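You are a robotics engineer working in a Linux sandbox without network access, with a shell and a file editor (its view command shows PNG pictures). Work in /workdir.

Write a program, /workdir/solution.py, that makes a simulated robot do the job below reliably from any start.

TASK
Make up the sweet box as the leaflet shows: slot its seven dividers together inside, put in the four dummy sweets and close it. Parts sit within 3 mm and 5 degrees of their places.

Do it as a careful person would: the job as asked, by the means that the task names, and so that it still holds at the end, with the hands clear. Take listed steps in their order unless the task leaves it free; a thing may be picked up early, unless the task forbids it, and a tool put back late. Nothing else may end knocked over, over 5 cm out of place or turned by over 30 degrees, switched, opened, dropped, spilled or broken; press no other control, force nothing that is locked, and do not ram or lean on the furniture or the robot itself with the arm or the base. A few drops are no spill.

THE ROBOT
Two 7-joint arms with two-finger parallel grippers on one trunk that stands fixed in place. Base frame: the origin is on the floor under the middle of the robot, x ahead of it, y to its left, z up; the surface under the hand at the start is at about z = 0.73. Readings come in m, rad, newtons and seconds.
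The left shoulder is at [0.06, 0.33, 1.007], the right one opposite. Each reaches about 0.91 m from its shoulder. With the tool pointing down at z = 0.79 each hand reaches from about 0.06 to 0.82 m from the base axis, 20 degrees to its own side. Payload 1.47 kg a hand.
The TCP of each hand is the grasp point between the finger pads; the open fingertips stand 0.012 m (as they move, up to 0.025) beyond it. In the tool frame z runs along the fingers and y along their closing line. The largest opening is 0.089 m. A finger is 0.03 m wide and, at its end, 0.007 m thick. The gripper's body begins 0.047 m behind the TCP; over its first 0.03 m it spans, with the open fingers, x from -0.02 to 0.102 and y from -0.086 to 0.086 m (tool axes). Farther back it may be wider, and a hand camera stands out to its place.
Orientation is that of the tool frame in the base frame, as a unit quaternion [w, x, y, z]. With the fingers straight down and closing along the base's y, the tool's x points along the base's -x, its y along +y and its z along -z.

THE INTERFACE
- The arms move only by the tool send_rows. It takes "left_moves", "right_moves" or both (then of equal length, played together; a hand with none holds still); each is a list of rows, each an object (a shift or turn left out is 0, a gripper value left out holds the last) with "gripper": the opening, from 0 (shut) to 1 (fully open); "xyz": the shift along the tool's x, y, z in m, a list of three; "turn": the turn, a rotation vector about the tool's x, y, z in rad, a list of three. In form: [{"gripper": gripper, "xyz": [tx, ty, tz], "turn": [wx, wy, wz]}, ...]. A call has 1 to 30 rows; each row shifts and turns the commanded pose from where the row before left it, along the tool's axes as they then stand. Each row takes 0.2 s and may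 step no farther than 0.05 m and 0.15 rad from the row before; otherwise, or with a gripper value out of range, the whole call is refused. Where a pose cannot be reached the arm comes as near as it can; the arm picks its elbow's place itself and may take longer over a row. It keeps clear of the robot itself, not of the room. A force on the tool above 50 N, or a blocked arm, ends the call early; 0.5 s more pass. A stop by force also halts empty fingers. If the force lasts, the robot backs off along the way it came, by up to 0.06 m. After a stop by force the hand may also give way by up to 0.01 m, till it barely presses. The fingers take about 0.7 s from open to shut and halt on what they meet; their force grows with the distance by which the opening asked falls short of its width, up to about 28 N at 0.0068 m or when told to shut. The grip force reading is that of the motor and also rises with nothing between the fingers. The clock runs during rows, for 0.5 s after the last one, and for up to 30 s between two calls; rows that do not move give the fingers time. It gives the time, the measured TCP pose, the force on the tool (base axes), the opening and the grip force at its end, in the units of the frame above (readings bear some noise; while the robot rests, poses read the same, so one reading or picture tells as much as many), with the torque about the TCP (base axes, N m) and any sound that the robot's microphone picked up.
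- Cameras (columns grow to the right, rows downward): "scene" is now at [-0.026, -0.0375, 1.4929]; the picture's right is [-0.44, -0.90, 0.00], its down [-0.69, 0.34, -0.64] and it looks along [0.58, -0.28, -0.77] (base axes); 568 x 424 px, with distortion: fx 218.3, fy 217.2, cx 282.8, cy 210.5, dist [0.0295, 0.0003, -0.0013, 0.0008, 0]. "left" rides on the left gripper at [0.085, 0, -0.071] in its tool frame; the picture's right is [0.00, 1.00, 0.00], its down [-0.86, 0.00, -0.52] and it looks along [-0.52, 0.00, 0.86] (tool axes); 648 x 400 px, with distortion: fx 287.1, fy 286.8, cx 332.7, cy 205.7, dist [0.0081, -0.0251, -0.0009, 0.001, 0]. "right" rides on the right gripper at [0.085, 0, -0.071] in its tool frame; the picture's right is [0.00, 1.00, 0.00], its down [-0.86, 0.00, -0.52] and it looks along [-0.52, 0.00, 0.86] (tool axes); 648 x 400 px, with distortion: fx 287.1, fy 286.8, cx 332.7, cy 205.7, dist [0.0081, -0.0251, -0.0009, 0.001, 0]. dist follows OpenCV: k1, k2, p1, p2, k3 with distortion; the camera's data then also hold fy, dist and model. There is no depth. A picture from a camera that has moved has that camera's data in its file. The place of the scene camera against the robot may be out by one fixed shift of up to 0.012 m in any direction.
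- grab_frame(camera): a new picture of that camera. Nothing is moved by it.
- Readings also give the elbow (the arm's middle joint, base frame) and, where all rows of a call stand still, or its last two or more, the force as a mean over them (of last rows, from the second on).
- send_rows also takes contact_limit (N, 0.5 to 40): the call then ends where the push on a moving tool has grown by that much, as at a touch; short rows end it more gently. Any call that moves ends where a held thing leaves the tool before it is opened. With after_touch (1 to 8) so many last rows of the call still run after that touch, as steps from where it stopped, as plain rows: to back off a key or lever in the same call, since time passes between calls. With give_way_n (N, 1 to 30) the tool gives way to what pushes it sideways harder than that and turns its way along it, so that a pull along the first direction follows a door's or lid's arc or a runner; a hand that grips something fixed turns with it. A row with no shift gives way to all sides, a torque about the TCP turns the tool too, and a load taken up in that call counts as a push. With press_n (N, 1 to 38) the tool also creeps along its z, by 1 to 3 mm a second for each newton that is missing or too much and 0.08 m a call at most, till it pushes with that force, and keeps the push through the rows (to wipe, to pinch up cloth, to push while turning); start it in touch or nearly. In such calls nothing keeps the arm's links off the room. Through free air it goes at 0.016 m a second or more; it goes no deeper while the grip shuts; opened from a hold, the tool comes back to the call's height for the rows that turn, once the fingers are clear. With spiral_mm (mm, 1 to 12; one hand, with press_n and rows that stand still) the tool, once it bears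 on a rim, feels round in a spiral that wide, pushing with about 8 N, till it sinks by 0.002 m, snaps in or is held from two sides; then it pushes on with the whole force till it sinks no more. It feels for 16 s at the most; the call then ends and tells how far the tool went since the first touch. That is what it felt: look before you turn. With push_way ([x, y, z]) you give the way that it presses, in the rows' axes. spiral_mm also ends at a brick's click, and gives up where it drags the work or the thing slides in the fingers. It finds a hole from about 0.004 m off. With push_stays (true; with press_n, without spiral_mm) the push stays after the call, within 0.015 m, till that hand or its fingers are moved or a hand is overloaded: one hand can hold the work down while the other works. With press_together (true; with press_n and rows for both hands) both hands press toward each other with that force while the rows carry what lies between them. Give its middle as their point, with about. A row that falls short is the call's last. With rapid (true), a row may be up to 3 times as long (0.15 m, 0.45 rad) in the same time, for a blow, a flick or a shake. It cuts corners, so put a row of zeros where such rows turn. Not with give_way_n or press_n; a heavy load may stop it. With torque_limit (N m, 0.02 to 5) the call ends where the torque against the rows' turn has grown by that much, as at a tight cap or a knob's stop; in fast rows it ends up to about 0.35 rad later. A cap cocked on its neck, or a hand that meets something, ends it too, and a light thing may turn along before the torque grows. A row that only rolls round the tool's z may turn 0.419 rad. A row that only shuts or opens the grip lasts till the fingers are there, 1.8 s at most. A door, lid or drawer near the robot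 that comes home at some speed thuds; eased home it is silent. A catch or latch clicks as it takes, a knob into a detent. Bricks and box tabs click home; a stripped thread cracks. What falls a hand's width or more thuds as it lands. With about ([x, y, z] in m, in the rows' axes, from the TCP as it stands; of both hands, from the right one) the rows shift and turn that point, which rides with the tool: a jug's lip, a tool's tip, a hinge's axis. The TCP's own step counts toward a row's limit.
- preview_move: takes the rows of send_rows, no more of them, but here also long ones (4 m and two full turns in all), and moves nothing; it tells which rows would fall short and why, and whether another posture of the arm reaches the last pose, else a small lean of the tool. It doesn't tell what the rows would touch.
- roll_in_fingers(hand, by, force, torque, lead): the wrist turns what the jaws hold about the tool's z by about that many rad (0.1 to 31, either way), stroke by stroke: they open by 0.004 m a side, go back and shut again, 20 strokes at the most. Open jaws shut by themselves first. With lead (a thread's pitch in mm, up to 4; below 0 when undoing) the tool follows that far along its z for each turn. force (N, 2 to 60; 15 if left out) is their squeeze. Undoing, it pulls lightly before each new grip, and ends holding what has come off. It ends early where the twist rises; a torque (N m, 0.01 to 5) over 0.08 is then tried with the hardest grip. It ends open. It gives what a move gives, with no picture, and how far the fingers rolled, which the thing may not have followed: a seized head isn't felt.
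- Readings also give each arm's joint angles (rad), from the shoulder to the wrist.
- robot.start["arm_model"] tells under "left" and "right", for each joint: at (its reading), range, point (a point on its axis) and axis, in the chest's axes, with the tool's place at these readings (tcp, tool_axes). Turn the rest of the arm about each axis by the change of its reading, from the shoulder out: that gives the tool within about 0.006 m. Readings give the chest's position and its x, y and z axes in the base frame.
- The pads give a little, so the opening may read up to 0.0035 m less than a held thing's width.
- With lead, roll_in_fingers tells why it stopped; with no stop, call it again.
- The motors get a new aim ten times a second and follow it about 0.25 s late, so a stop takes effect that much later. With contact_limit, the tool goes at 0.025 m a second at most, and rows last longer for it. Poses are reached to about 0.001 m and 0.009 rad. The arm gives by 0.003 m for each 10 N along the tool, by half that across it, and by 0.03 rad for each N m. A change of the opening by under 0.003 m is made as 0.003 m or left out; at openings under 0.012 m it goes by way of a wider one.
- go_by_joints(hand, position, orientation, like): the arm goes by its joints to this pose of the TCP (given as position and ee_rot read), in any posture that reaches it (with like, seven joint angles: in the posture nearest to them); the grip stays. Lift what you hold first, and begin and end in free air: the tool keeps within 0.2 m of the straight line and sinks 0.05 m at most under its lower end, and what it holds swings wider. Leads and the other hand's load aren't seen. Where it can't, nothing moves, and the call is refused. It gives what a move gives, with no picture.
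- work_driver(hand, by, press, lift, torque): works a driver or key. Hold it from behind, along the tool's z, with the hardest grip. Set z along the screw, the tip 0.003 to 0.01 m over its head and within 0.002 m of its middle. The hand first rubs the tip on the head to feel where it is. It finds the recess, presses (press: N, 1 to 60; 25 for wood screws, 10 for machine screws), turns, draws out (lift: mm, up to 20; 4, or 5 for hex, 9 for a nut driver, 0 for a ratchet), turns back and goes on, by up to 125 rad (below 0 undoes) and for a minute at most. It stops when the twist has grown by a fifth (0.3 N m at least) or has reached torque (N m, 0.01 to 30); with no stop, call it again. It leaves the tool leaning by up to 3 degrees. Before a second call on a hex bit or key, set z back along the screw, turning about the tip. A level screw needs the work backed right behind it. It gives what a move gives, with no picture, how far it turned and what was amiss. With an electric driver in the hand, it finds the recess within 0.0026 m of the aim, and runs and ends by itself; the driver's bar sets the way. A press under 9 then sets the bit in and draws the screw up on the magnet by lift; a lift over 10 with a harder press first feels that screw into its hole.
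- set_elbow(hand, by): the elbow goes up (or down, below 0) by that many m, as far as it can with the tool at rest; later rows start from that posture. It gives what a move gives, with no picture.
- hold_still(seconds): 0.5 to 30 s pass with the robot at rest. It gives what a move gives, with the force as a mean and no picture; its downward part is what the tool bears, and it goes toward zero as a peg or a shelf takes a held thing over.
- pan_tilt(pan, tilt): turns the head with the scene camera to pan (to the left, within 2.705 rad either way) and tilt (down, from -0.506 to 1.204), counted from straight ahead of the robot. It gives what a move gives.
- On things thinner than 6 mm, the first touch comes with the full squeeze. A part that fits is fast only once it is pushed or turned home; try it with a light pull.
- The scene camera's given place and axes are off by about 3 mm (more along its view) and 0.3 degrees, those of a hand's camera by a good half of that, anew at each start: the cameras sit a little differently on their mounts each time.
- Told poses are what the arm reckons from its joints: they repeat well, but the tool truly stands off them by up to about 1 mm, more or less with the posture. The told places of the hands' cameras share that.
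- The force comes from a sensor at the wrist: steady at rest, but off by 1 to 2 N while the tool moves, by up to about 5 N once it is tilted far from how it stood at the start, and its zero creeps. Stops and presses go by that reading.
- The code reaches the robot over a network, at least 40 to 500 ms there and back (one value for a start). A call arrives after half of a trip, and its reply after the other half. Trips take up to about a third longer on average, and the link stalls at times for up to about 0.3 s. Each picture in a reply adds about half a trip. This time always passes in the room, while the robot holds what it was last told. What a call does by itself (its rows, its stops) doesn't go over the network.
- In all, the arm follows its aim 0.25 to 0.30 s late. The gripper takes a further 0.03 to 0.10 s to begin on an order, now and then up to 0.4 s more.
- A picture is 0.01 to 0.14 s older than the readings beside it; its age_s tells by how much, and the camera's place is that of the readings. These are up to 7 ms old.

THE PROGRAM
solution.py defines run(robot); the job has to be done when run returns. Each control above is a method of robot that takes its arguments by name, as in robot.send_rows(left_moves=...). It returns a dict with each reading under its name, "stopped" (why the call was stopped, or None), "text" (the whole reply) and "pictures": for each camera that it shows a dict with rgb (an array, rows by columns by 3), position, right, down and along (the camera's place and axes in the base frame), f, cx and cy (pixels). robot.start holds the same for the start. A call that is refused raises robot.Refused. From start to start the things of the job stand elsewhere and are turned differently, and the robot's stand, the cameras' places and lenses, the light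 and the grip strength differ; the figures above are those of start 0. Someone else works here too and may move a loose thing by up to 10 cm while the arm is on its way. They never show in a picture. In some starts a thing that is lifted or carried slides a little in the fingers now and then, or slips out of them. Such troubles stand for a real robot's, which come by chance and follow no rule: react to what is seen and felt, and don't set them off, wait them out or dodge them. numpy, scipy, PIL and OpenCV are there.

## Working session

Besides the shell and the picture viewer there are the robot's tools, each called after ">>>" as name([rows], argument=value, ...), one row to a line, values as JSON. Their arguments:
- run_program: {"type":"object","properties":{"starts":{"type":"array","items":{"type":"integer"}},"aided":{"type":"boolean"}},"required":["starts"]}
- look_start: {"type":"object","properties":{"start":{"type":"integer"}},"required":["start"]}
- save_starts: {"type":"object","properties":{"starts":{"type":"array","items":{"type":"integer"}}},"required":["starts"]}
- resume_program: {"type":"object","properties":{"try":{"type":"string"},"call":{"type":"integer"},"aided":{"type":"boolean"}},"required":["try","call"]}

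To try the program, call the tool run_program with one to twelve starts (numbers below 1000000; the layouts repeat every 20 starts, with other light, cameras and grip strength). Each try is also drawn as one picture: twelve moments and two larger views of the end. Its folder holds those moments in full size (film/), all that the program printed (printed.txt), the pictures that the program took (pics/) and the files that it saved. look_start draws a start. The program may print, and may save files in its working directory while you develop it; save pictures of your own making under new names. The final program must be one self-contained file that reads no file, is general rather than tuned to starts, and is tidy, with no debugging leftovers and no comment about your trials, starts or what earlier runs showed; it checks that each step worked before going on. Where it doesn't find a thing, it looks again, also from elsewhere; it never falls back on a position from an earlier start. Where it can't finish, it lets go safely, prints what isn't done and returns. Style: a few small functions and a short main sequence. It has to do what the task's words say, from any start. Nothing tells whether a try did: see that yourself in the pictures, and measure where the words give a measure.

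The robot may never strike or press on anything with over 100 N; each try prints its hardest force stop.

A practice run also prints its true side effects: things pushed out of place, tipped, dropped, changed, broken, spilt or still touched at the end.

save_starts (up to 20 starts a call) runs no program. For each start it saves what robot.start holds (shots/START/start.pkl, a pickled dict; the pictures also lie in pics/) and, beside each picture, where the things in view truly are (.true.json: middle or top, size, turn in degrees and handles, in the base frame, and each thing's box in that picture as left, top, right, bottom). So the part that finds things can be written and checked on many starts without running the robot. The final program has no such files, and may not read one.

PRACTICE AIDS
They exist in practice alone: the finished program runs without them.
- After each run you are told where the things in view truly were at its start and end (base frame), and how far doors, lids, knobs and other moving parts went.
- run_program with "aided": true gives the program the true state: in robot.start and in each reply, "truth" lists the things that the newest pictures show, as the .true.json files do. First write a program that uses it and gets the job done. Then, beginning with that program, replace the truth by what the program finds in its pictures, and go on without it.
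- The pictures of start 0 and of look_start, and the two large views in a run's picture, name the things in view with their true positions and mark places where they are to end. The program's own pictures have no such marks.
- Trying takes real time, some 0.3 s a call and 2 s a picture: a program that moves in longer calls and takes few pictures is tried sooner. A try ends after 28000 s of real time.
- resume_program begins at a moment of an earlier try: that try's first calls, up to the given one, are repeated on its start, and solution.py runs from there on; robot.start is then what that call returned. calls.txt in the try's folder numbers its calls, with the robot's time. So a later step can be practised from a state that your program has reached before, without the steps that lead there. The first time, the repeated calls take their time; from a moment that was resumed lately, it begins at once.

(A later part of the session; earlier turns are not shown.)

View /workdir/view/s0_scene.png

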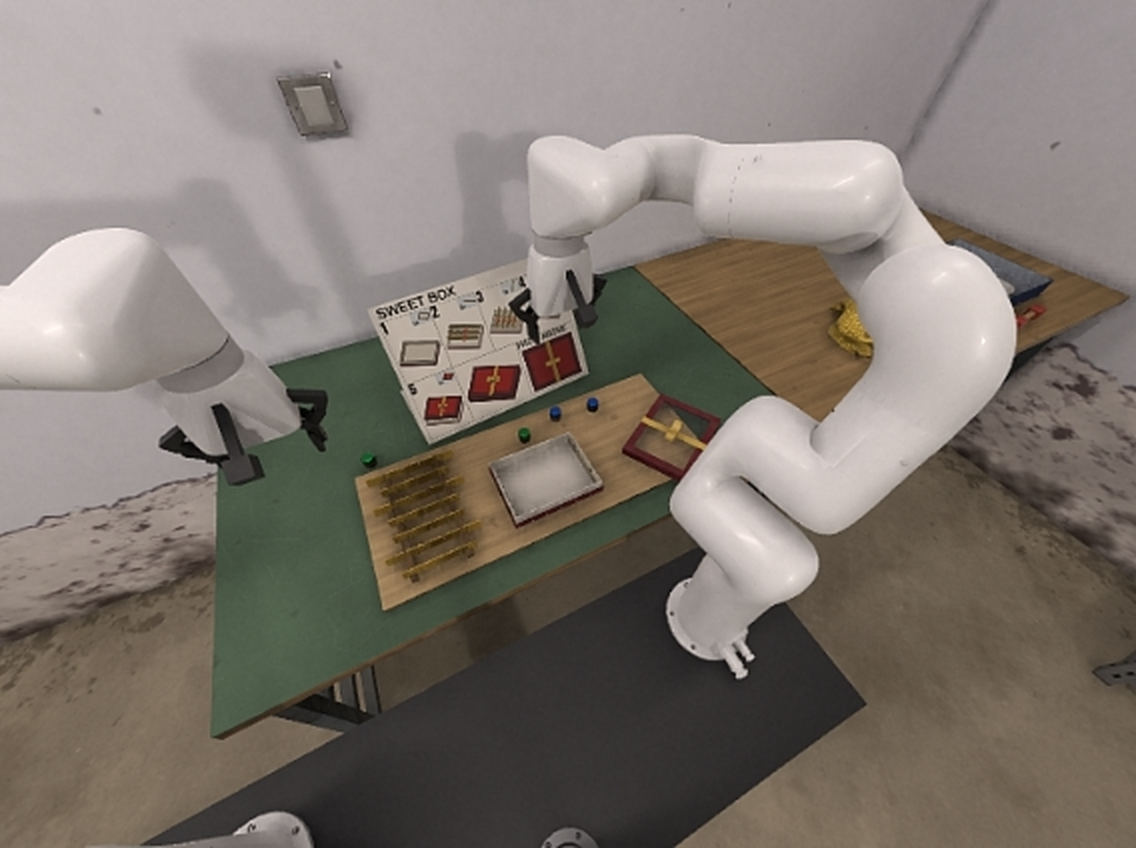

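View /workdir/view/s0_right.png

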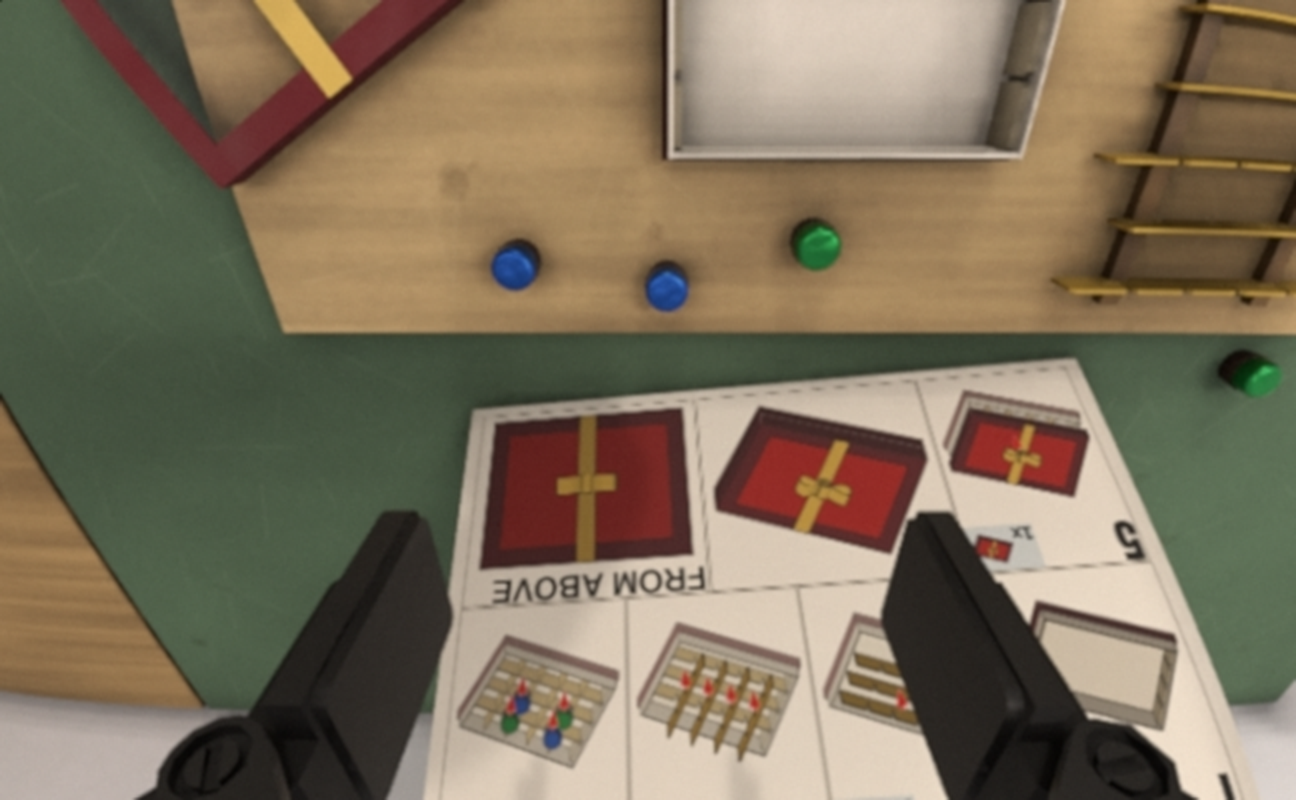

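View /workdir/view/s0_left.png

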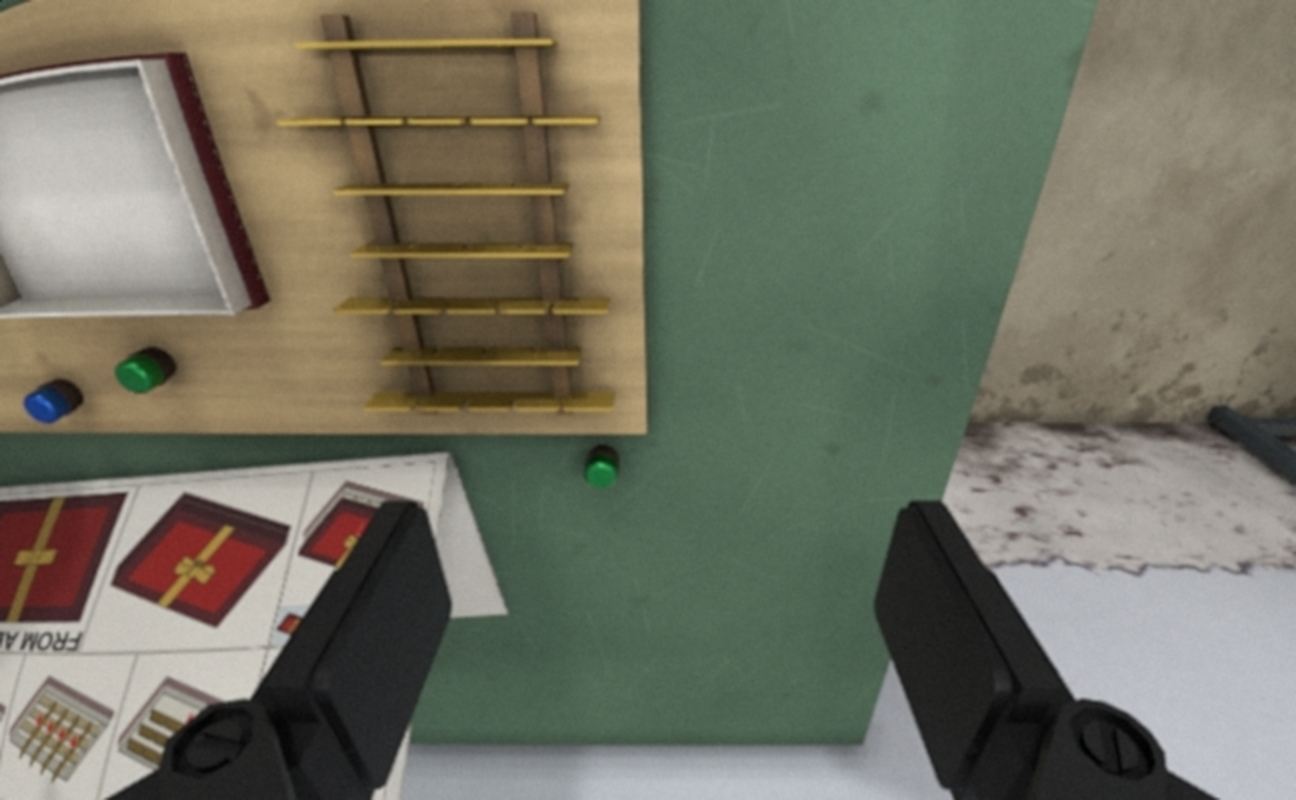

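View /workdir/view/scenes0.png

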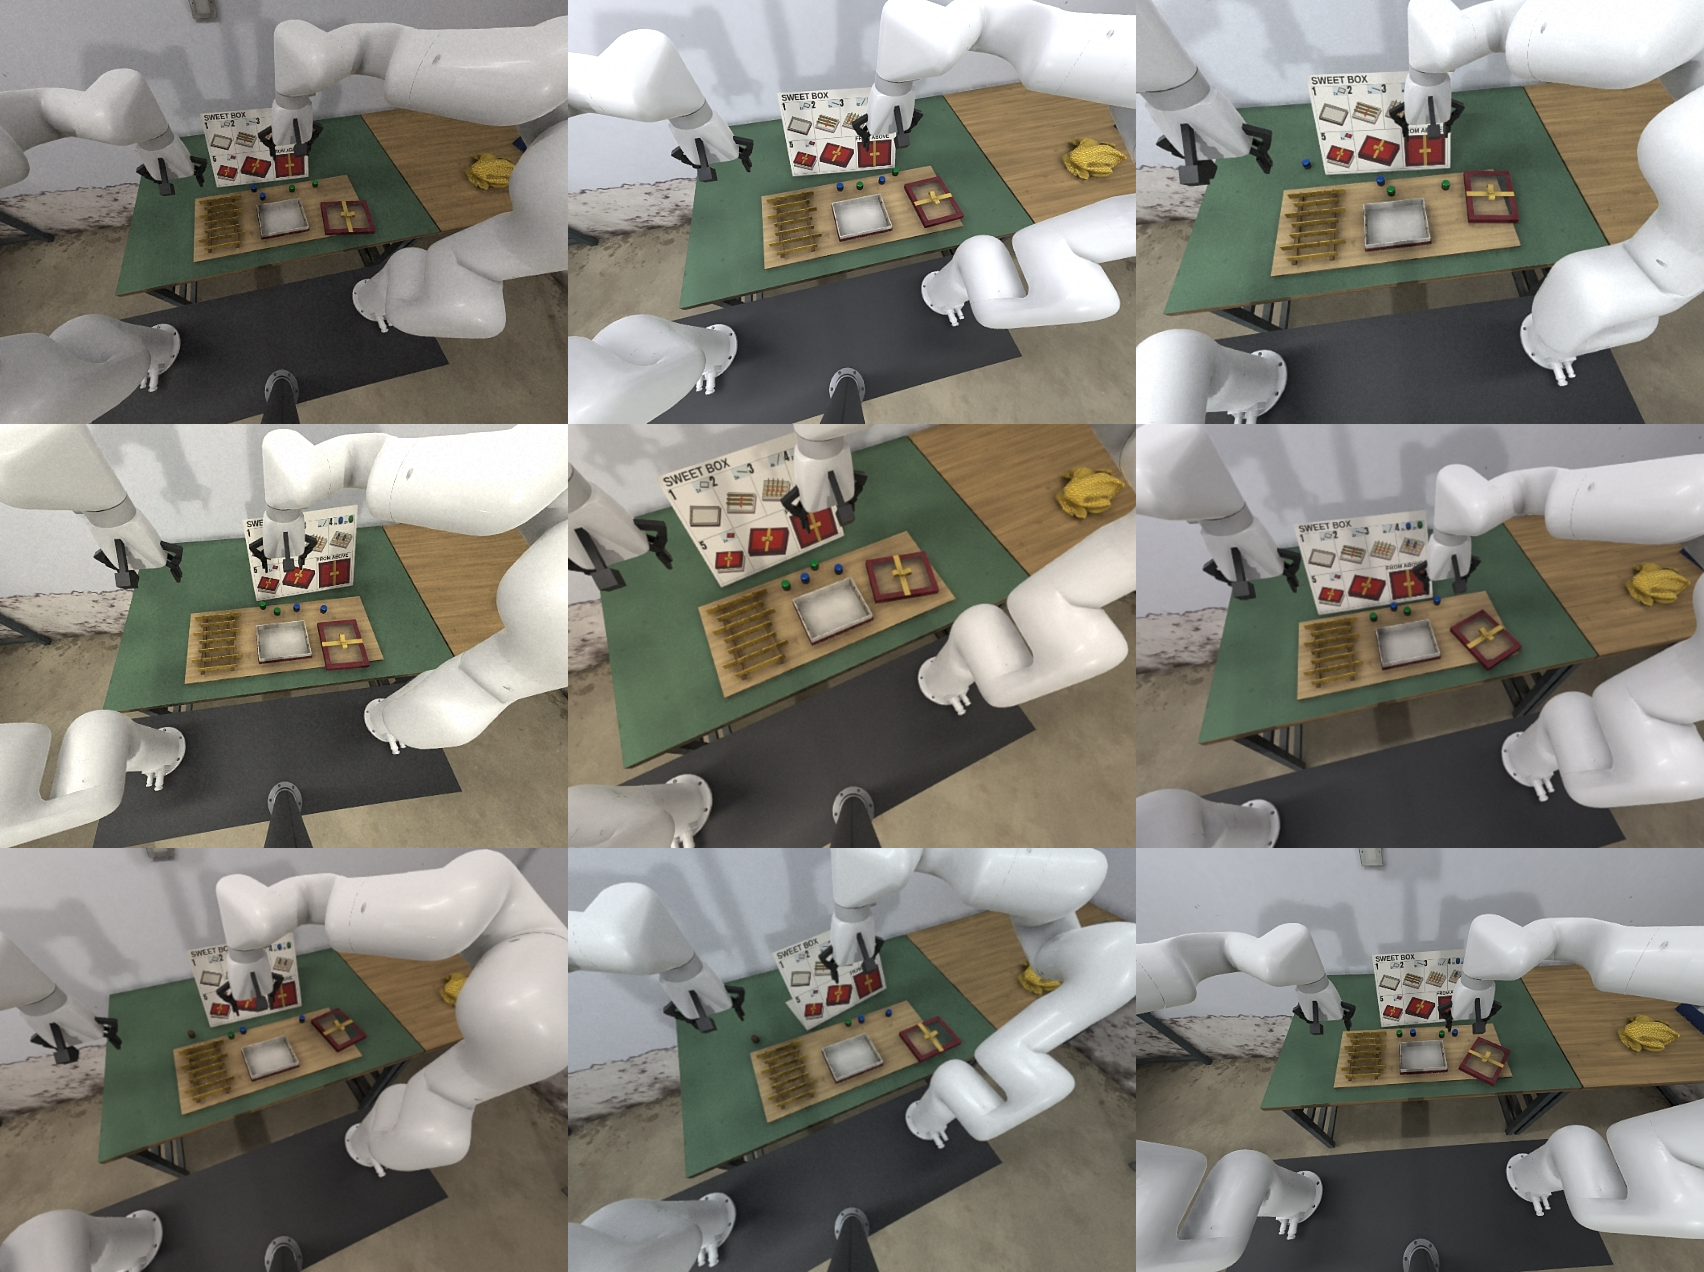

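```bash
cd /workdir; python3 -c "
import json,pickle
for s in range(20):
    T={}
    for c in ['scene','left','right']:
        for t in json.load(open(f'shots/{s}/pics/000_{c}.true.json'))['things']:
            T[(t['name'],tuple(t['centre']))]=t
    st=pickle.load(open(f'shots/{s}/start.pkl','rb'))
    print('== start',s, st['left_position'], st['right_position'], st['chest position'], st['pictures']['right']['f'], st['pictures']['left']['f'],st['pictures']['scene']['f'])
    D=sorted([t for t in T.values() if 'divider' in t['name'] and 'board' not in t['name']],key=lambda t:t['centre'][0])
    print('   div', ''.join(t['name'][0] for t in D), D[0]['centre'], D[-1]['centre'], set(t['yaw'] for t in D), set(tuple(t['size']) for t in D))
    for t in sorted(T.values(),key=lambda t:t['name']):
        if t in D: continue
        print('  ',t['name'],t['centre'],t['size'],t['yaw'],t['tilt'], {k:v for k,v in t.items() if k not in ('name','centre','size','yaw','tilt','box','foot_top_z')} or '')
"
```

```text
== start 0 [0.4365, 0.1537, 1.0357] [0.5281, -0.2966, 1.0193] [-0.0001, 0.0001, 1.007] 287.1 287.1 218.3
   div slsslsl [0.342, 0.03, 0.751] [0.558, 0.03, 0.751] {-90.0} {(0.175, 0.002, 0.024), (0.132, 0.002, 0.024)}
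   blue dummy sweet [0.545, -0.385, 0.753] [0.027, 0.027, 0.028] 116.0 0 
   blue dummy sweet [0.558, -0.296, 0.753] [0.027, 0.027, 0.028] 71.0 0 
   divider board [0.45, -0.205, 0.739] [0.69, 0.29, 0.018] -90.0 0 
   green dummy sweet [0.622, 0.105, 0.744] [0.027, 0.027, 0.028] -23.0 0 
   green dummy sweet [0.533, -0.21, 0.753] [0.027, 0.027, 0.028] -133.0 0 
   sweet box [0.415, -0.205, 0.755] [0.188, 0.146, 0.033] -90.0 0 
   sweet box leaflet [0.732, -0.217, 0.863] [0.42, 0.193, 0.265] -84.0 0 
   window lid [0.39, -0.497, 0.758] [0.188, 0.146, 0.039] -59.0 0 
== start 1 [0.4271, 0.1778, 1.0145] [0.4423, -0.1365, 1.0622] [-0.0, 0.0001, 1.007] 287.1 287.1 214.6
   div slsslsl [0.342, 0.13, 0.751] [0.558, 0.13, 0.751] {-90.0} {(0.175, 0.002, 0.024), (0.132, 0.002, 0.024)}
   blue dummy sweet [0.537, -0.046, 0.753] [0.027, 0.027, 0.028] 13.0 0 
   blue dummy sweet [0.588, -0.015, 0.753] [0.027, 0.027, 0.028] -34.0 0 
   divider board [0.45, -0.105, 0.739] [0.69, 0.29, 0.018] -90.0 0 
   green dummy sweet [0.56, -0.286, 0.753] [0.027, 0.027, 0.028] 13.0 0 
   green dummy sweet [0.555, -0.179, 0.753] [0.027, 0.027, 0.028] 78.0 0 
   sweet box [0.415, -0.105, 0.755] [0.188, 0.146, 0.033] -90.0 0 
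   sweet box leaflet [0.73, -0.068, 0.863] [0.42, 0.193, 0.265] -93.0 0 
   window lid [0.368, -0.359, 0.758] [0.188, 0.146, 0.039] -99.0 0 
== start 2 [0.4243, 0.1847, 1.03] [0.4087, -0.2172, 1.0498] [-0.0001, -0.0001, 1.0072] 287.1 287.1 237.3
   div slsslsl [0.292, 0.08, 0.751] [0.508, 0.08, 0.751] {-90.0} {(0.175, 0.002, 0.024), (0.132, 0.002, 0.024)}
   blue dummy sweet [0.506, -0.276, 0.753] [0.027, 0.027, 0.028] 46.0 0 
   blue dummy sweet [0.512, -0.11, 0.753] [0.027, 0.027, 0.028] 124.0 0 
   divider board [0.4, -0.155, 0.739] [0.69, 0.29, 0.018] -90.0 0 
   green dummy sweet [0.535, -0.341, 0.753] [0.027, 0.027, 0.028] 69.0 0 
   green dummy sweet [0.5, -0.185, 0.753] [0.027, 0.027, 0.028] 90.0 0 
   sweet box [0.365, -0.155, 0.755] [0.188, 0.146, 0.033] -90.0 0 
   sweet box leaflet [0.692, -0.156, 0.863] [0.42, 0.193, 0.265] -97.0 0 
   window lid [0.373, -0.43, 0.758] [0.188, 0.146, 0.039] -177.0 0 
== start 3 [0.3788, 0.2652, 1.0804] [0.5242, -0.104, 0.9904] [0.0001, -0.0, 1.007] 287.1 287.1 289.7
   div slsslsl [0.342, 0.23, 0.751] [0.558, 0.23, 0.751] {-90.0} {(0.175, 0.002, 0.024), (0.132, 0.002, 0.024)}
   blue dummy sweet [0.582, 0.03, 0.753] [0.027, 0.027, 0.028] 157.0 0 
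   blue dummy sweet [0.695, 0.275, 0.744] [0.027, 0.027, 0.028] -37.0 0 
   divider board [0.45, -0.005, 0.739] [0.69, 0.29, 0.018] -90.0 0 
   green dummy sweet [0.537, 0.0, 0.753] [0.027, 0.027, 0.028] -179.0 0 
   green dummy sweet [0.538, -0.175, 0.753] [0.027, 0.027, 0.028] 64.0 0 
   sweet box [0.415, -0.005, 0.755] [0.188, 0.146, 0.033] -90.0 0 
   sweet box leaflet [0.732, -0.003, 0.863] [0.42, 0.193, 0.265] -93.0 0 
   window lid [0.48, -0.303, 0.758] [0.188, 0.146, 0.039] -8.0 0 
== start 4 [0.3961, 0.2396, 1.0846] [0.458, -0.0679, 1.0291] [0.0, -0.0001, 1.0069] 287.1 287.1 227.6
   div slsslsl [0.292, 0.18, 0.751] [0.508, 0.18, 0.751] {-90.0} {(0.175, 0.002, 0.024), (0.132, 0.002, 0.024)}
   blue dummy sweet [0.488, -0.233, 0.753] [0.027, 0.027, 0.028] -45.0 0 
   blue dummy sweet [0.509, -0.129, 0.753] [0.027, 0.027, 0.028] -79.0 0 
   divider board [0.4, -0.055, 0.739] [0.69, 0.29, 0.018] -90.0 0 
   green dummy sweet [0.538, 0.003, 0.753] [0.027, 0.027, 0.028] -80.0 0 
   green dummy sweet [0.501, -0.05, 0.753] [0.027, 0.027, 0.028] -108.0 0 
   sweet box [0.365, -0.055, 0.755] [0.188, 0.146, 0.033] -90.0 0 
   sweet box leaflet [0.69, -0.174, 0.863] [0.42, 0.193, 0.265] -85.0 0 
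   window lid [0.329, -0.265, 0.758] [0.188, 0.146, 0.039] 178.0 0 
== start 5 [0.4275, 0.1765, 1.0467] [0.4231, -0.1865, 1.0242] [0.0002, -0.0002, 1.007] 287.1 287.1 294.5
   div slsslsl [0.292, 0.08, 0.751] [0.508, 0.08, 0.751] {-90.0} {(0.175, 0.002, 0.024), (0.132, 0.002, 0.024)}
   blue dummy sweet [0.488, -0.229, 0.753] [0.027, 0.027, 0.028] -180.0 0 
   blue dummy sweet [0.5, -0.125, 0.753] [0.027, 0.027, 0.028] 90.0 0 
   divider board [0.4, -0.155, 0.739] [0.69, 0.29, 0.018] -90.0 0 
   green dummy sweet [0.5, -0.065, 0.753] [0.027, 0.027, 0.028] 90.0 0 
   green dummy sweet [0.534, -0.169, 0.753] [0.027, 0.027, 0.028] 13.0 0 
   sweet box [0.365, -0.155, 0.755] [0.188, 0.146, 0.033] -90.0 0 
   sweet box leaflet [0.7, -0.09, 0.863] [0.42, 0.193, 0.265] -86.0 0 
   window lid [0.385, -0.388, 0.758] [0.188, 0.146, 0.039] -105.0 0 
== start 6 [0.4588, 0.1842, 1.073] [0.4747, -0.2147, 0.9802] [0.0001, 0.0, 1.0069] 287.1 287.1 273.2
   div slsslsl [0.392, 0.13, 0.751] [0.608, 0.13, 0.751] {-90.0} {(0.175, 0.002, 0.024), (0.132, 0.002, 0.024)}
   blue dummy sweet [0.625, -0.251, 0.753] [0.027, 0.027, 0.028] -118.0 0 
   blue dummy sweet [0.631, -0.092, 0.753] [0.027, 0.027, 0.028] 164.0 0 
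   divider board [0.5, -0.105, 0.739] [0.69, 0.29, 0.018] -90.0 0 
   green dummy sweet [0.6, -0.015, 0.753] [0.027, 0.027, 0.028] 90.0 0 
   green dummy sweet [0.6, -0.135, 0.753] [0.027, 0.027, 0.028] 90.0 0 
   sweet box [0.465, -0.105, 0.755] [0.188, 0.146, 0.033] -90.0 0 
   sweet box leaflet [0.762, -0.037, 0.863] [0.42, 0.193, 0.265] -91.0 0 
   window lid [0.43, -0.361, 0.758] [0.188, 0.146, 0.039] 21.0 0 
== start 7 [0.4793, 0.296, 1.002] [0.4478, -0.118, 1.0449] [0.0001, 0.0002, 1.0072] 287.1 287.1 233.2
   div slsslsl [0.392, 0.08, 0.751] [0.608, 0.08, 0.751] {-90.0} {(0.175, 0.002, 0.024), (0.132, 0.002, 0.024)}
   blue dummy sweet [0.609, -0.351, 0.753] [0.027, 0.027, 0.028] -94.0 0 
   blue dummy sweet [0.634, -0.096, 0.753] [0.027, 0.027, 0.028] -85.0 0 
   divider board [0.5, -0.155, 0.739] [0.69, 0.29, 0.018] -90.0 0 
   green dummy sweet [0.625, -0.043, 0.753] [0.027, 0.027, 0.028] -107.0 0 
   green dummy sweet [0.695, 0.109, 0.744] [0.027, 0.027, 0.028] -105.0 180 
   sweet box [0.465, -0.155, 0.755] [0.188, 0.146, 0.033] -90.0 0 
   sweet box leaflet [0.807, -0.184, 0.863] [0.42, 0.193, 0.265] -92.0 0 
   window lid [0.507, -0.47, 0.758] [0.188, 0.146, 0.039] 10.0 0 
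== start 8 [0.446, 0.1223, 1.0286] [0.4387, -0.2378, 1.0653] [-0.0, -0.0002, 1.007] 287.1 287.1 229.6
   div slsslsl [0.292, 0.03, 0.751] [0.508, 0.03, 0.751] {-90.0} {(0.175, 0.002, 0.024), (0.132, 0.002, 0.024)}
   blue dummy sweet [0.501, -0.433, 0.753] [0.027, 0.027, 0.028] 53.0 0 
   blue dummy sweet [0.516, -0.314, 0.753] [0.027, 0.027, 0.028] 11.0 0 
   divider board [0.4, -0.205, 0.739] [0.69, 0.29, 0.018] -90.0 0 
   green dummy sweet [0.597, 0.107, 0.744] [0.027, 0.027, 0.028] 135.0 180 
   green dummy sweet [0.522, -0.258, 0.753] [0.027, 0.027, 0.028] -36.0 0 
   sweet box [0.365, -0.205, 0.755] [0.188, 0.146, 0.033] -90.0 0 
   sweet box leaflet [0.704, -0.28, 0.863] [0.42, 0.193, 0.265] -78.0 0 
   window lid [0.325, -0.517, 0.758] [0.188, 0.146, 0.039] 93.0 0 
== start 9 [0.4816, 0.2305, 0.9862] [0.4305, -0.17, 1.0148] [0.0001, -0.0, 1.007] 287.1 287.1 224.0
   div slsslsl [0.442, 0.18, 0.751] [0.658, 0.18, 0.751] {-90.0} {(0.175, 0.002, 0.024), (0.132, 0.002, 0.024)}
   blue dummy sweet [0.637, -0.21, 0.753] [0.027, 0.027, 0.028] -37.0 0 
   blue dummy sweet [0.65, -0.025, 0.753] [0.027, 0.027, 0.028] 90.0 0 
   divider board [0.55, -0.055, 0.739] [0.69, 0.29, 0.018] -90.0 0 
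   green dummy sweet [0.65, 0.035, 0.753] [0.027, 0.027, 0.028] 90.0 0 
   green dummy sweet [0.634, -0.151, 0.753] [0.027, 0.027, 0.028] -134.0 0 
   sweet box [0.515, -0.055, 0.755] [0.188, 0.146, 0.033] -90.0 0 
   sweet box leaflet [0.822, -0.087, 0.863] [0.42, 0.193, 0.265] -87.0 0 
   window lid [0.484, -0.308, 0.758] [0.188, 0.146, 0.039] 143.0 0 
== start 10 [0.4155, 0.2038, 1.0606] [0.4514, -0.0996, 1.0172] [-0.0, -0.0, 1.0071] 287.1 287.1 229.9
   div slsslsl [0.292, 0.13, 0.751] [0.508, 0.13, 0.751] {-90.0} {(0.175, 0.002, 0.024), (0.132, 0.002, 0.024)}
   blue dummy sweet [0.525, -0.218, 0.753] [0.027, 0.027, 0.028] 85.0 0 
   blue dummy sweet [0.538, -0.01, 0.753] [0.027, 0.027, 0.028] 116.0 0 
   divider board [0.4, -0.105, 0.739] [0.69, 0.29, 0.018] -90.0 0 
   green dummy sweet [0.654, 0.126, 0.744] [0.027, 0.027, 0.028] -179.0 0 
   green dummy sweet [0.525, -0.063, 0.753] [0.027, 0.027, 0.028] -112.0 0 
   sweet box [0.365, -0.105, 0.755] [0.188, 0.146, 0.033] -90.0 0 
   sweet box leaflet [0.7, -0.168, 0.863] [0.42, 0.193, 0.265] -99.0 0 
   window lid [0.326, -0.379, 0.758] [0.188, 0.146, 0.039] 79.0 0 
== start 11 [0.4675, 0.2584, 0.9952] [0.4383, -0.1501, 1.0341] [0.0, -0.0, 1.0069] 287.1 287.1 294.4
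   div slsslsl [0.342, 0.18, 0.751] [0.558, 0.18, 0.751] {-90.0} {(0.175, 0.002, 0.024), (0.132, 0.002, 0.024)}
   blue dummy sweet [0.55, -0.098, 0.753] [0.027, 0.027, 0.028] 62.0 0 
   blue dummy sweet [0.533, -0.014, 0.753] [0.027, 0.027, 0.028] 71.0 0 
   divider board [0.45, -0.055, 0.739] [0.69, 0.29, 0.018] -90.0 0 
   green dummy sweet [0.588, -0.173, 0.753] [0.027, 0.027, 0.028] -24.0 0 
   green dummy sweet [0.536, -0.233, 0.753] [0.027, 0.027, 0.028] -136.0 0 
   sweet box [0.415, -0.055, 0.755] [0.188, 0.146, 0.033] -90.0 0 
   sweet box leaflet [0.76, -0.098, 0.863] [0.42, 0.193, 0.265] -95.0 0 
   window lid [0.419, -0.38, 0.758] [0.188, 0.146, 0.039] 149.0 0 
== start 12 [0.4027, 0.2287, 1.0821] [0.4514, -0.1027, 1.0232] [0.0003, 0.0002, 1.0072] 287.1 287.1 227.5
   div slsslsl [0.292, 0.13, 0.751] [0.508, 0.13, 0.751] {-90.0} {(0.175, 0.002, 0.024), (0.132, 0.002, 0.024)}
   blue dummy sweet [0.5, -0.017, 0.753] [0.027, 0.027, 0.028] 128.0 0 
   blue dummy sweet [0.498, -0.29, 0.753] [0.027, 0.027, 0.028] 26.0 0 
   divider board [0.4, -0.105, 0.739] [0.69, 0.29, 0.018] -90.0 0 
   green dummy sweet [0.621, 0.133, 0.744] [0.027, 0.027, 0.028] -139.0 0 
   green dummy sweet [0.486, -0.077, 0.753] [0.027, 0.027, 0.028] -45.0 0 
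   sweet box [0.365, -0.105, 0.755] [0.188, 0.146, 0.033] -90.0 0 
   sweet box leaflet [0.687, -0.142, 0.863] [0.42, 0.193, 0.265] -86.0 0 
   window lid [0.325, -0.343, 0.758] [0.188, 0.146, 0.039] -18.0 0 
== start 13 [0.4491, 0.2161, 1.0672] [0.4163, -0.2011, 1.0763] [-0.0001, 0.0, 1.007] 287.1 287.1 295.7
   div slsslsl [0.392, 0.13, 0.751] [0.608, 0.13, 0.751] {-90.0} {(0.175, 0.002, 0.024), (0.132, 0.002, 0.024)}
   blue dummy sweet [0.607, -0.176, 0.753] [0.027, 0.027, 0.028] 3.0 0 
   blue dummy sweet [0.602, -0.122, 0.753] [0.027, 0.027, 0.028] -15.0 0 
   divider board [0.5, -0.105, 0.739] [0.69, 0.29, 0.018] -90.0 0 
   green dummy sweet [0.669, 0.122, 0.744] [0.027, 0.027, 0.028] 98.0 0 
   green dummy sweet [0.633, -0.221, 0.753] [0.027, 0.027, 0.028] 117.0 0 
   sweet box [0.465, -0.105, 0.755] [0.188, 0.146, 0.033] -90.0 0 
   window lid [0.501, -0.362, 0.758] [0.188, 0.146, 0.039] 149.0 0 
== start 14 [0.5028, 0.1041, 1.0151] [0.4779, -0.3859, 0.9888] [0.0001, 0.0, 1.007] 287.1 287.1 258.4
   div slsslsl [0.342, 0.03, 0.751] [0.558, 0.03, 0.751] {-90.0} {(0.175, 0.002, 0.024), (0.132, 0.002, 0.024)}
   blue dummy sweet [0.583, -0.243, 0.753] [0.027, 0.027, 0.028] -121.0 0 
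   blue dummy sweet [0.55, -0.175, 0.753] [0.027, 0.027, 0.028] 90.0 0 
   divider board [0.45, -0.205, 0.739] [0.69, 0.29, 0.018] -90.0 0 
   green dummy sweet [0.626, 0.093, 0.744] [0.027, 0.027, 0.028] -103.0 0 
   green dummy sweet [0.577, -0.379, 0.753] [0.027, 0.027, 0.028] -178.0 0 
   sweet box [0.415, -0.205, 0.755] [0.188, 0.146, 0.033] -90.0 0 
   sweet box leaflet [0.758, -0.243, 0.863] [0.42, 0.193, 0.265] -85.0 0 
   window lid [0.391, -0.516, 0.758] [0.188, 0.146, 0.039] 103.0 0 
== start 15 [0.4328, 0.3142, 1.0062] [0.4509, -0.1041, 1.0162] [-0.0, -0.0, 1.007] 287.1 287.1 232.3
   div slsslsl [0.392, 0.23, 0.751] [0.608, 0.23, 0.751] {-90.0} {(0.175, 0.002, 0.024), (0.132, 0.002, 0.024)}
   blue dummy sweet [0.636, -0.106, 0.753] [0.027, 0.027, 0.028] -149.0 0 
   blue dummy sweet [0.636, -0.002, 0.753] [0.027, 0.027, 0.028] -30.0 0 
   divider board [0.5, -0.005, 0.739] [0.69, 0.29, 0.018] -90.0 0 
   green dummy sweet [0.597, 0.048, 0.753] [0.027, 0.027, 0.028] -152.0 0 
   green dummy sweet [0.631, -0.193, 0.753] [0.027, 0.027, 0.028] 58.0 0 
   sweet box [0.465, -0.005, 0.755] [0.188, 0.146, 0.033] -90.0 0 
   sweet box leaflet [0.803, -0.038, 0.863] [0.42, 0.193, 0.265] -85.0 0 
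   window lid [0.416, -0.223, 0.758] [0.188, 0.146, 0.039] -177.0 0 
== start 16 [0.4432, 0.1329, 1.0636] [0.4246, -0.1847, 1.0227] [-0.0, 0.0, 1.0071] 287.1 287.1 212.7
   div slsslsl [0.292, 0.08, 0.751] [0.508, 0.08, 0.751] {-90.0} {(0.175, 0.002, 0.024), (0.132, 0.002, 0.024)}
   blue dummy sweet [0.528, -0.301, 0.753] [0.027, 0.027, 0.028] 140.0 0 
   blue dummy sweet [0.518, -0.116, 0.753] [0.027, 0.027, 0.028] 72.0 0 
   divider board [0.4, -0.155, 0.739] [0.69, 0.29, 0.018] -90.0 0 
   green dummy sweet [0.662, 0.085, 0.744] [0.027, 0.027, 0.028] 101.0 0 
   green dummy sweet [0.5, -0.185, 0.753] [0.027, 0.027, 0.028] 90.0 0 
   sweet box [0.365, -0.155, 0.755] [0.188, 0.146, 0.033] -90.0 0 
   sweet box leaflet [0.677, -0.198, 0.863] [0.42, 0.193, 0.265] -92.0 0 
   window lid [0.382, -0.432, 0.758] [0.188, 0.146, 0.039] 76.0 0 
== start 17 [0.371, 0.1247, 1.0799] [0.4083, -0.218, 1.0815] [0.0001, 0.0001, 1.0069] 287.1 287.1 254.8
   div slsslsl [0.392, 0.08, 0.751] [0.608, 0.08, 0.751] {-90.0} {(0.175, 0.002, 0.024), (0.132, 0.002, 0.024)}
   blue dummy sweet [0.593, -0.397, 0.753] [0.027, 0.027, 0.028] 52.0 0 
   blue dummy sweet [0.672, 0.123, 0.744] [0.027, 0.027, 0.028] -56.0 0 
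   divider board [0.5, -0.155, 0.739] [0.69, 0.29, 0.018] -90.0 0 
   green dummy sweet [0.634, -0.13, 0.753] [0.027, 0.027, 0.028] 64.0 0 
   green dummy sweet [0.627, -0.259, 0.753] [0.027, 0.027, 0.028] 57.0 0 
   sweet box [0.465, -0.155, 0.755] [0.188, 0.146, 0.033] -90.0 0 
   window lid [0.434, -0.443, 0.758] [0.188, 0.146, 0.039] 150.0 0 
== start 18 [0.4384, 0.1466, 1.0638] [0.4029, -0.2902, 1.029] [0.0001, 0.0002, 1.0071] 287.1 287.1 271.3
   div slsslsl [0.342, 0.03, 0.751] [0.558, 0.03, 0.751] {-90.0} {(0.175, 0.002, 0.024), (0.132, 0.002, 0.024)}
   blue dummy sweet [0.552, -0.396, 0.753] [0.027, 0.027, 0.028] -172.0 0 
   blue dummy sweet [0.567, -0.322, 0.753] [0.027, 0.027, 0.028] 129.0 0 
   divider board [0.45, -0.205, 0.739] [0.69, 0.29, 0.018] -90.0 0 
   green dummy sweet [0.574, -0.093, 0.753] [0.027, 0.027, 0.028] 125.0 0 
   green dummy sweet [0.577, -0.243, 0.753] [0.027, 0.027, 0.028] -121.0 0 
   sweet box [0.415, -0.205, 0.755] [0.188, 0.146, 0.033] -90.0 0 
   sweet box leaflet [0.752, -0.195, 0.863] [0.42, 0.193, 0.265] -93.0 0 
   window lid [0.428, -0.497, 0.758] [0.188, 0.146, 0.039] 93.0 0 
== start 19 [0.4599, 0.2187, 1.0766] [0.4458, -0.1242, 1.0241] [-0.0, -0.0001, 1.007] 287.1 287.1 289.9
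   div slsslsl [0.292, 0.18, 0.751] [0.508, 0.18, 0.751] {-90.0} {(0.175, 0.002, 0.024), (0.132, 0.002, 0.024)}
   blue dummy sweet [0.537, -0.019, 0.753] [0.027, 0.027, 0.028] 90.0 0 
   blue dummy sweet [0.485, -0.044, 0.753] [0.027, 0.027, 0.028] 23.0 0 
   divider board [0.4, -0.055, 0.739] [0.69, 0.29, 0.018] -90.0 0 
   green dummy sweet [0.603, 0.26, 0.744] [0.027, 0.027, 0.028] -63.0 180 
   green dummy sweet [0.527, -0.214, 0.753] [0.027, 0.027, 0.028] -21.0 0 
   sweet box [0.365, -0.055, 0.755] [0.188, 0.146, 0.033] -90.0 0 
   sweet box leaflet [0.709, -0.018, 0.863] [0.42, 0.193, 0.265] -100.0 0 
   window lid [0.362, -0.357, 0.758] [0.188, 0.146, 0.039] -26.0 0 
```

```bash
cd /workdir; python3 -c "
from PIL import Image
W=Image.new('RGB',(648*3,400*4))
for i in range(12):
    W.paste(Image.open(f'shots/{i+1}/pics/000_right.png').rotate(180),((i%3)*648,(i//3)*400))
W.save(f'view/rights.png')
"
```

```text
(no output)
```

View /workdir/view/rights.png

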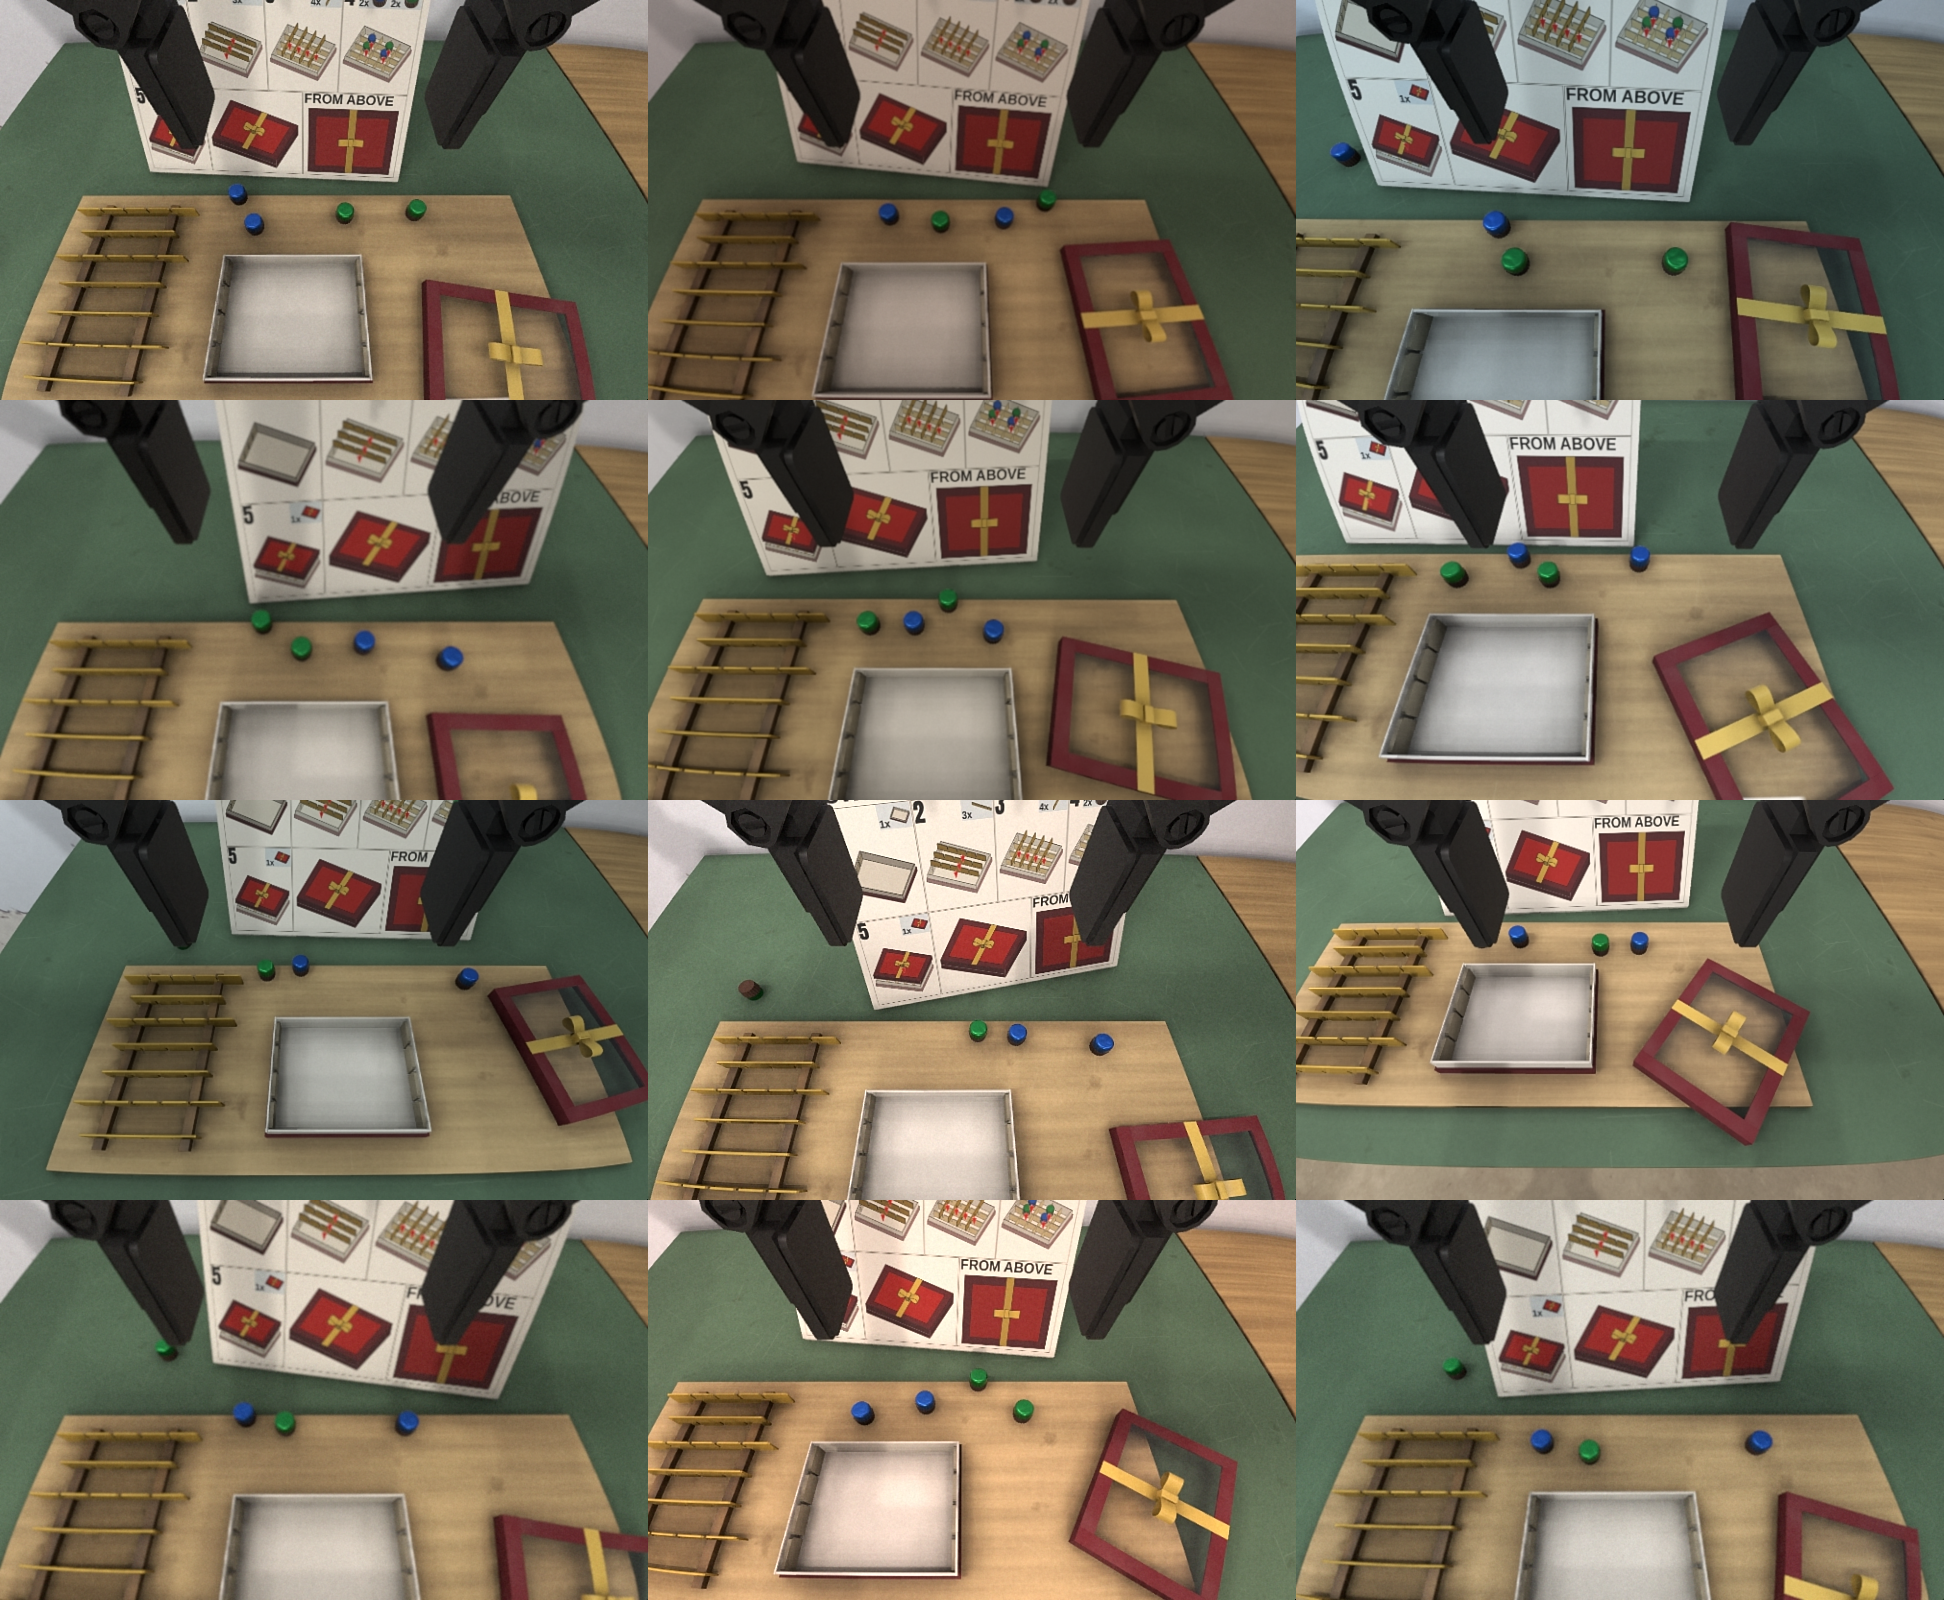

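>>> look_start(start=8)

```text
clock: 0.0
left_position: [0.446, 0.1223, 1.0286]
left_ee_rot: [0.0, 0.0, 1.0, 0.0]
left_ft_force: [0.0, 0.0, 0.0]
left_torque: [0.0, 0.0, 0.0]
left_gripper_width: 0.0888
left_grip_force: 0.1
left_joint angles: [0.714, -0.138, -0.206, 2.012, -0.03, 1.265, -2.623]
left_elbow: [0.075, 0.331, 1.304]
right_position: [0.4387, -0.2378, 1.0653]
right_ee_rot: [0.0, 0.001, 1.0, -0.002]
right_ft_force: [0.0, 0.0, 0.0]
right_torque: [0.0, 0.0, 0.0]
right_gripper_width: 0.0888
right_grip_force: 0.0
right_joint angles: [1.653, -0.764, -0.983, 2.025, -0.616, 1.602, -2.332]
right_elbow: [0.1189, -0.5069, 1.239]
chest position: [-0.0, -0.0002, 1.007]
chest axes: [[1.0, 0.0004, 0.0], [-0.0004, 1.0, 0.0], [0.0, 0.0, 1.0]]
head pan, tilt: [-0.407, 1.028]
pictures: runs/002_start8/pics/000_scene.png, runs/002_start8/pics/000_right.png, runs/002_start8/pics/000_left.png
```

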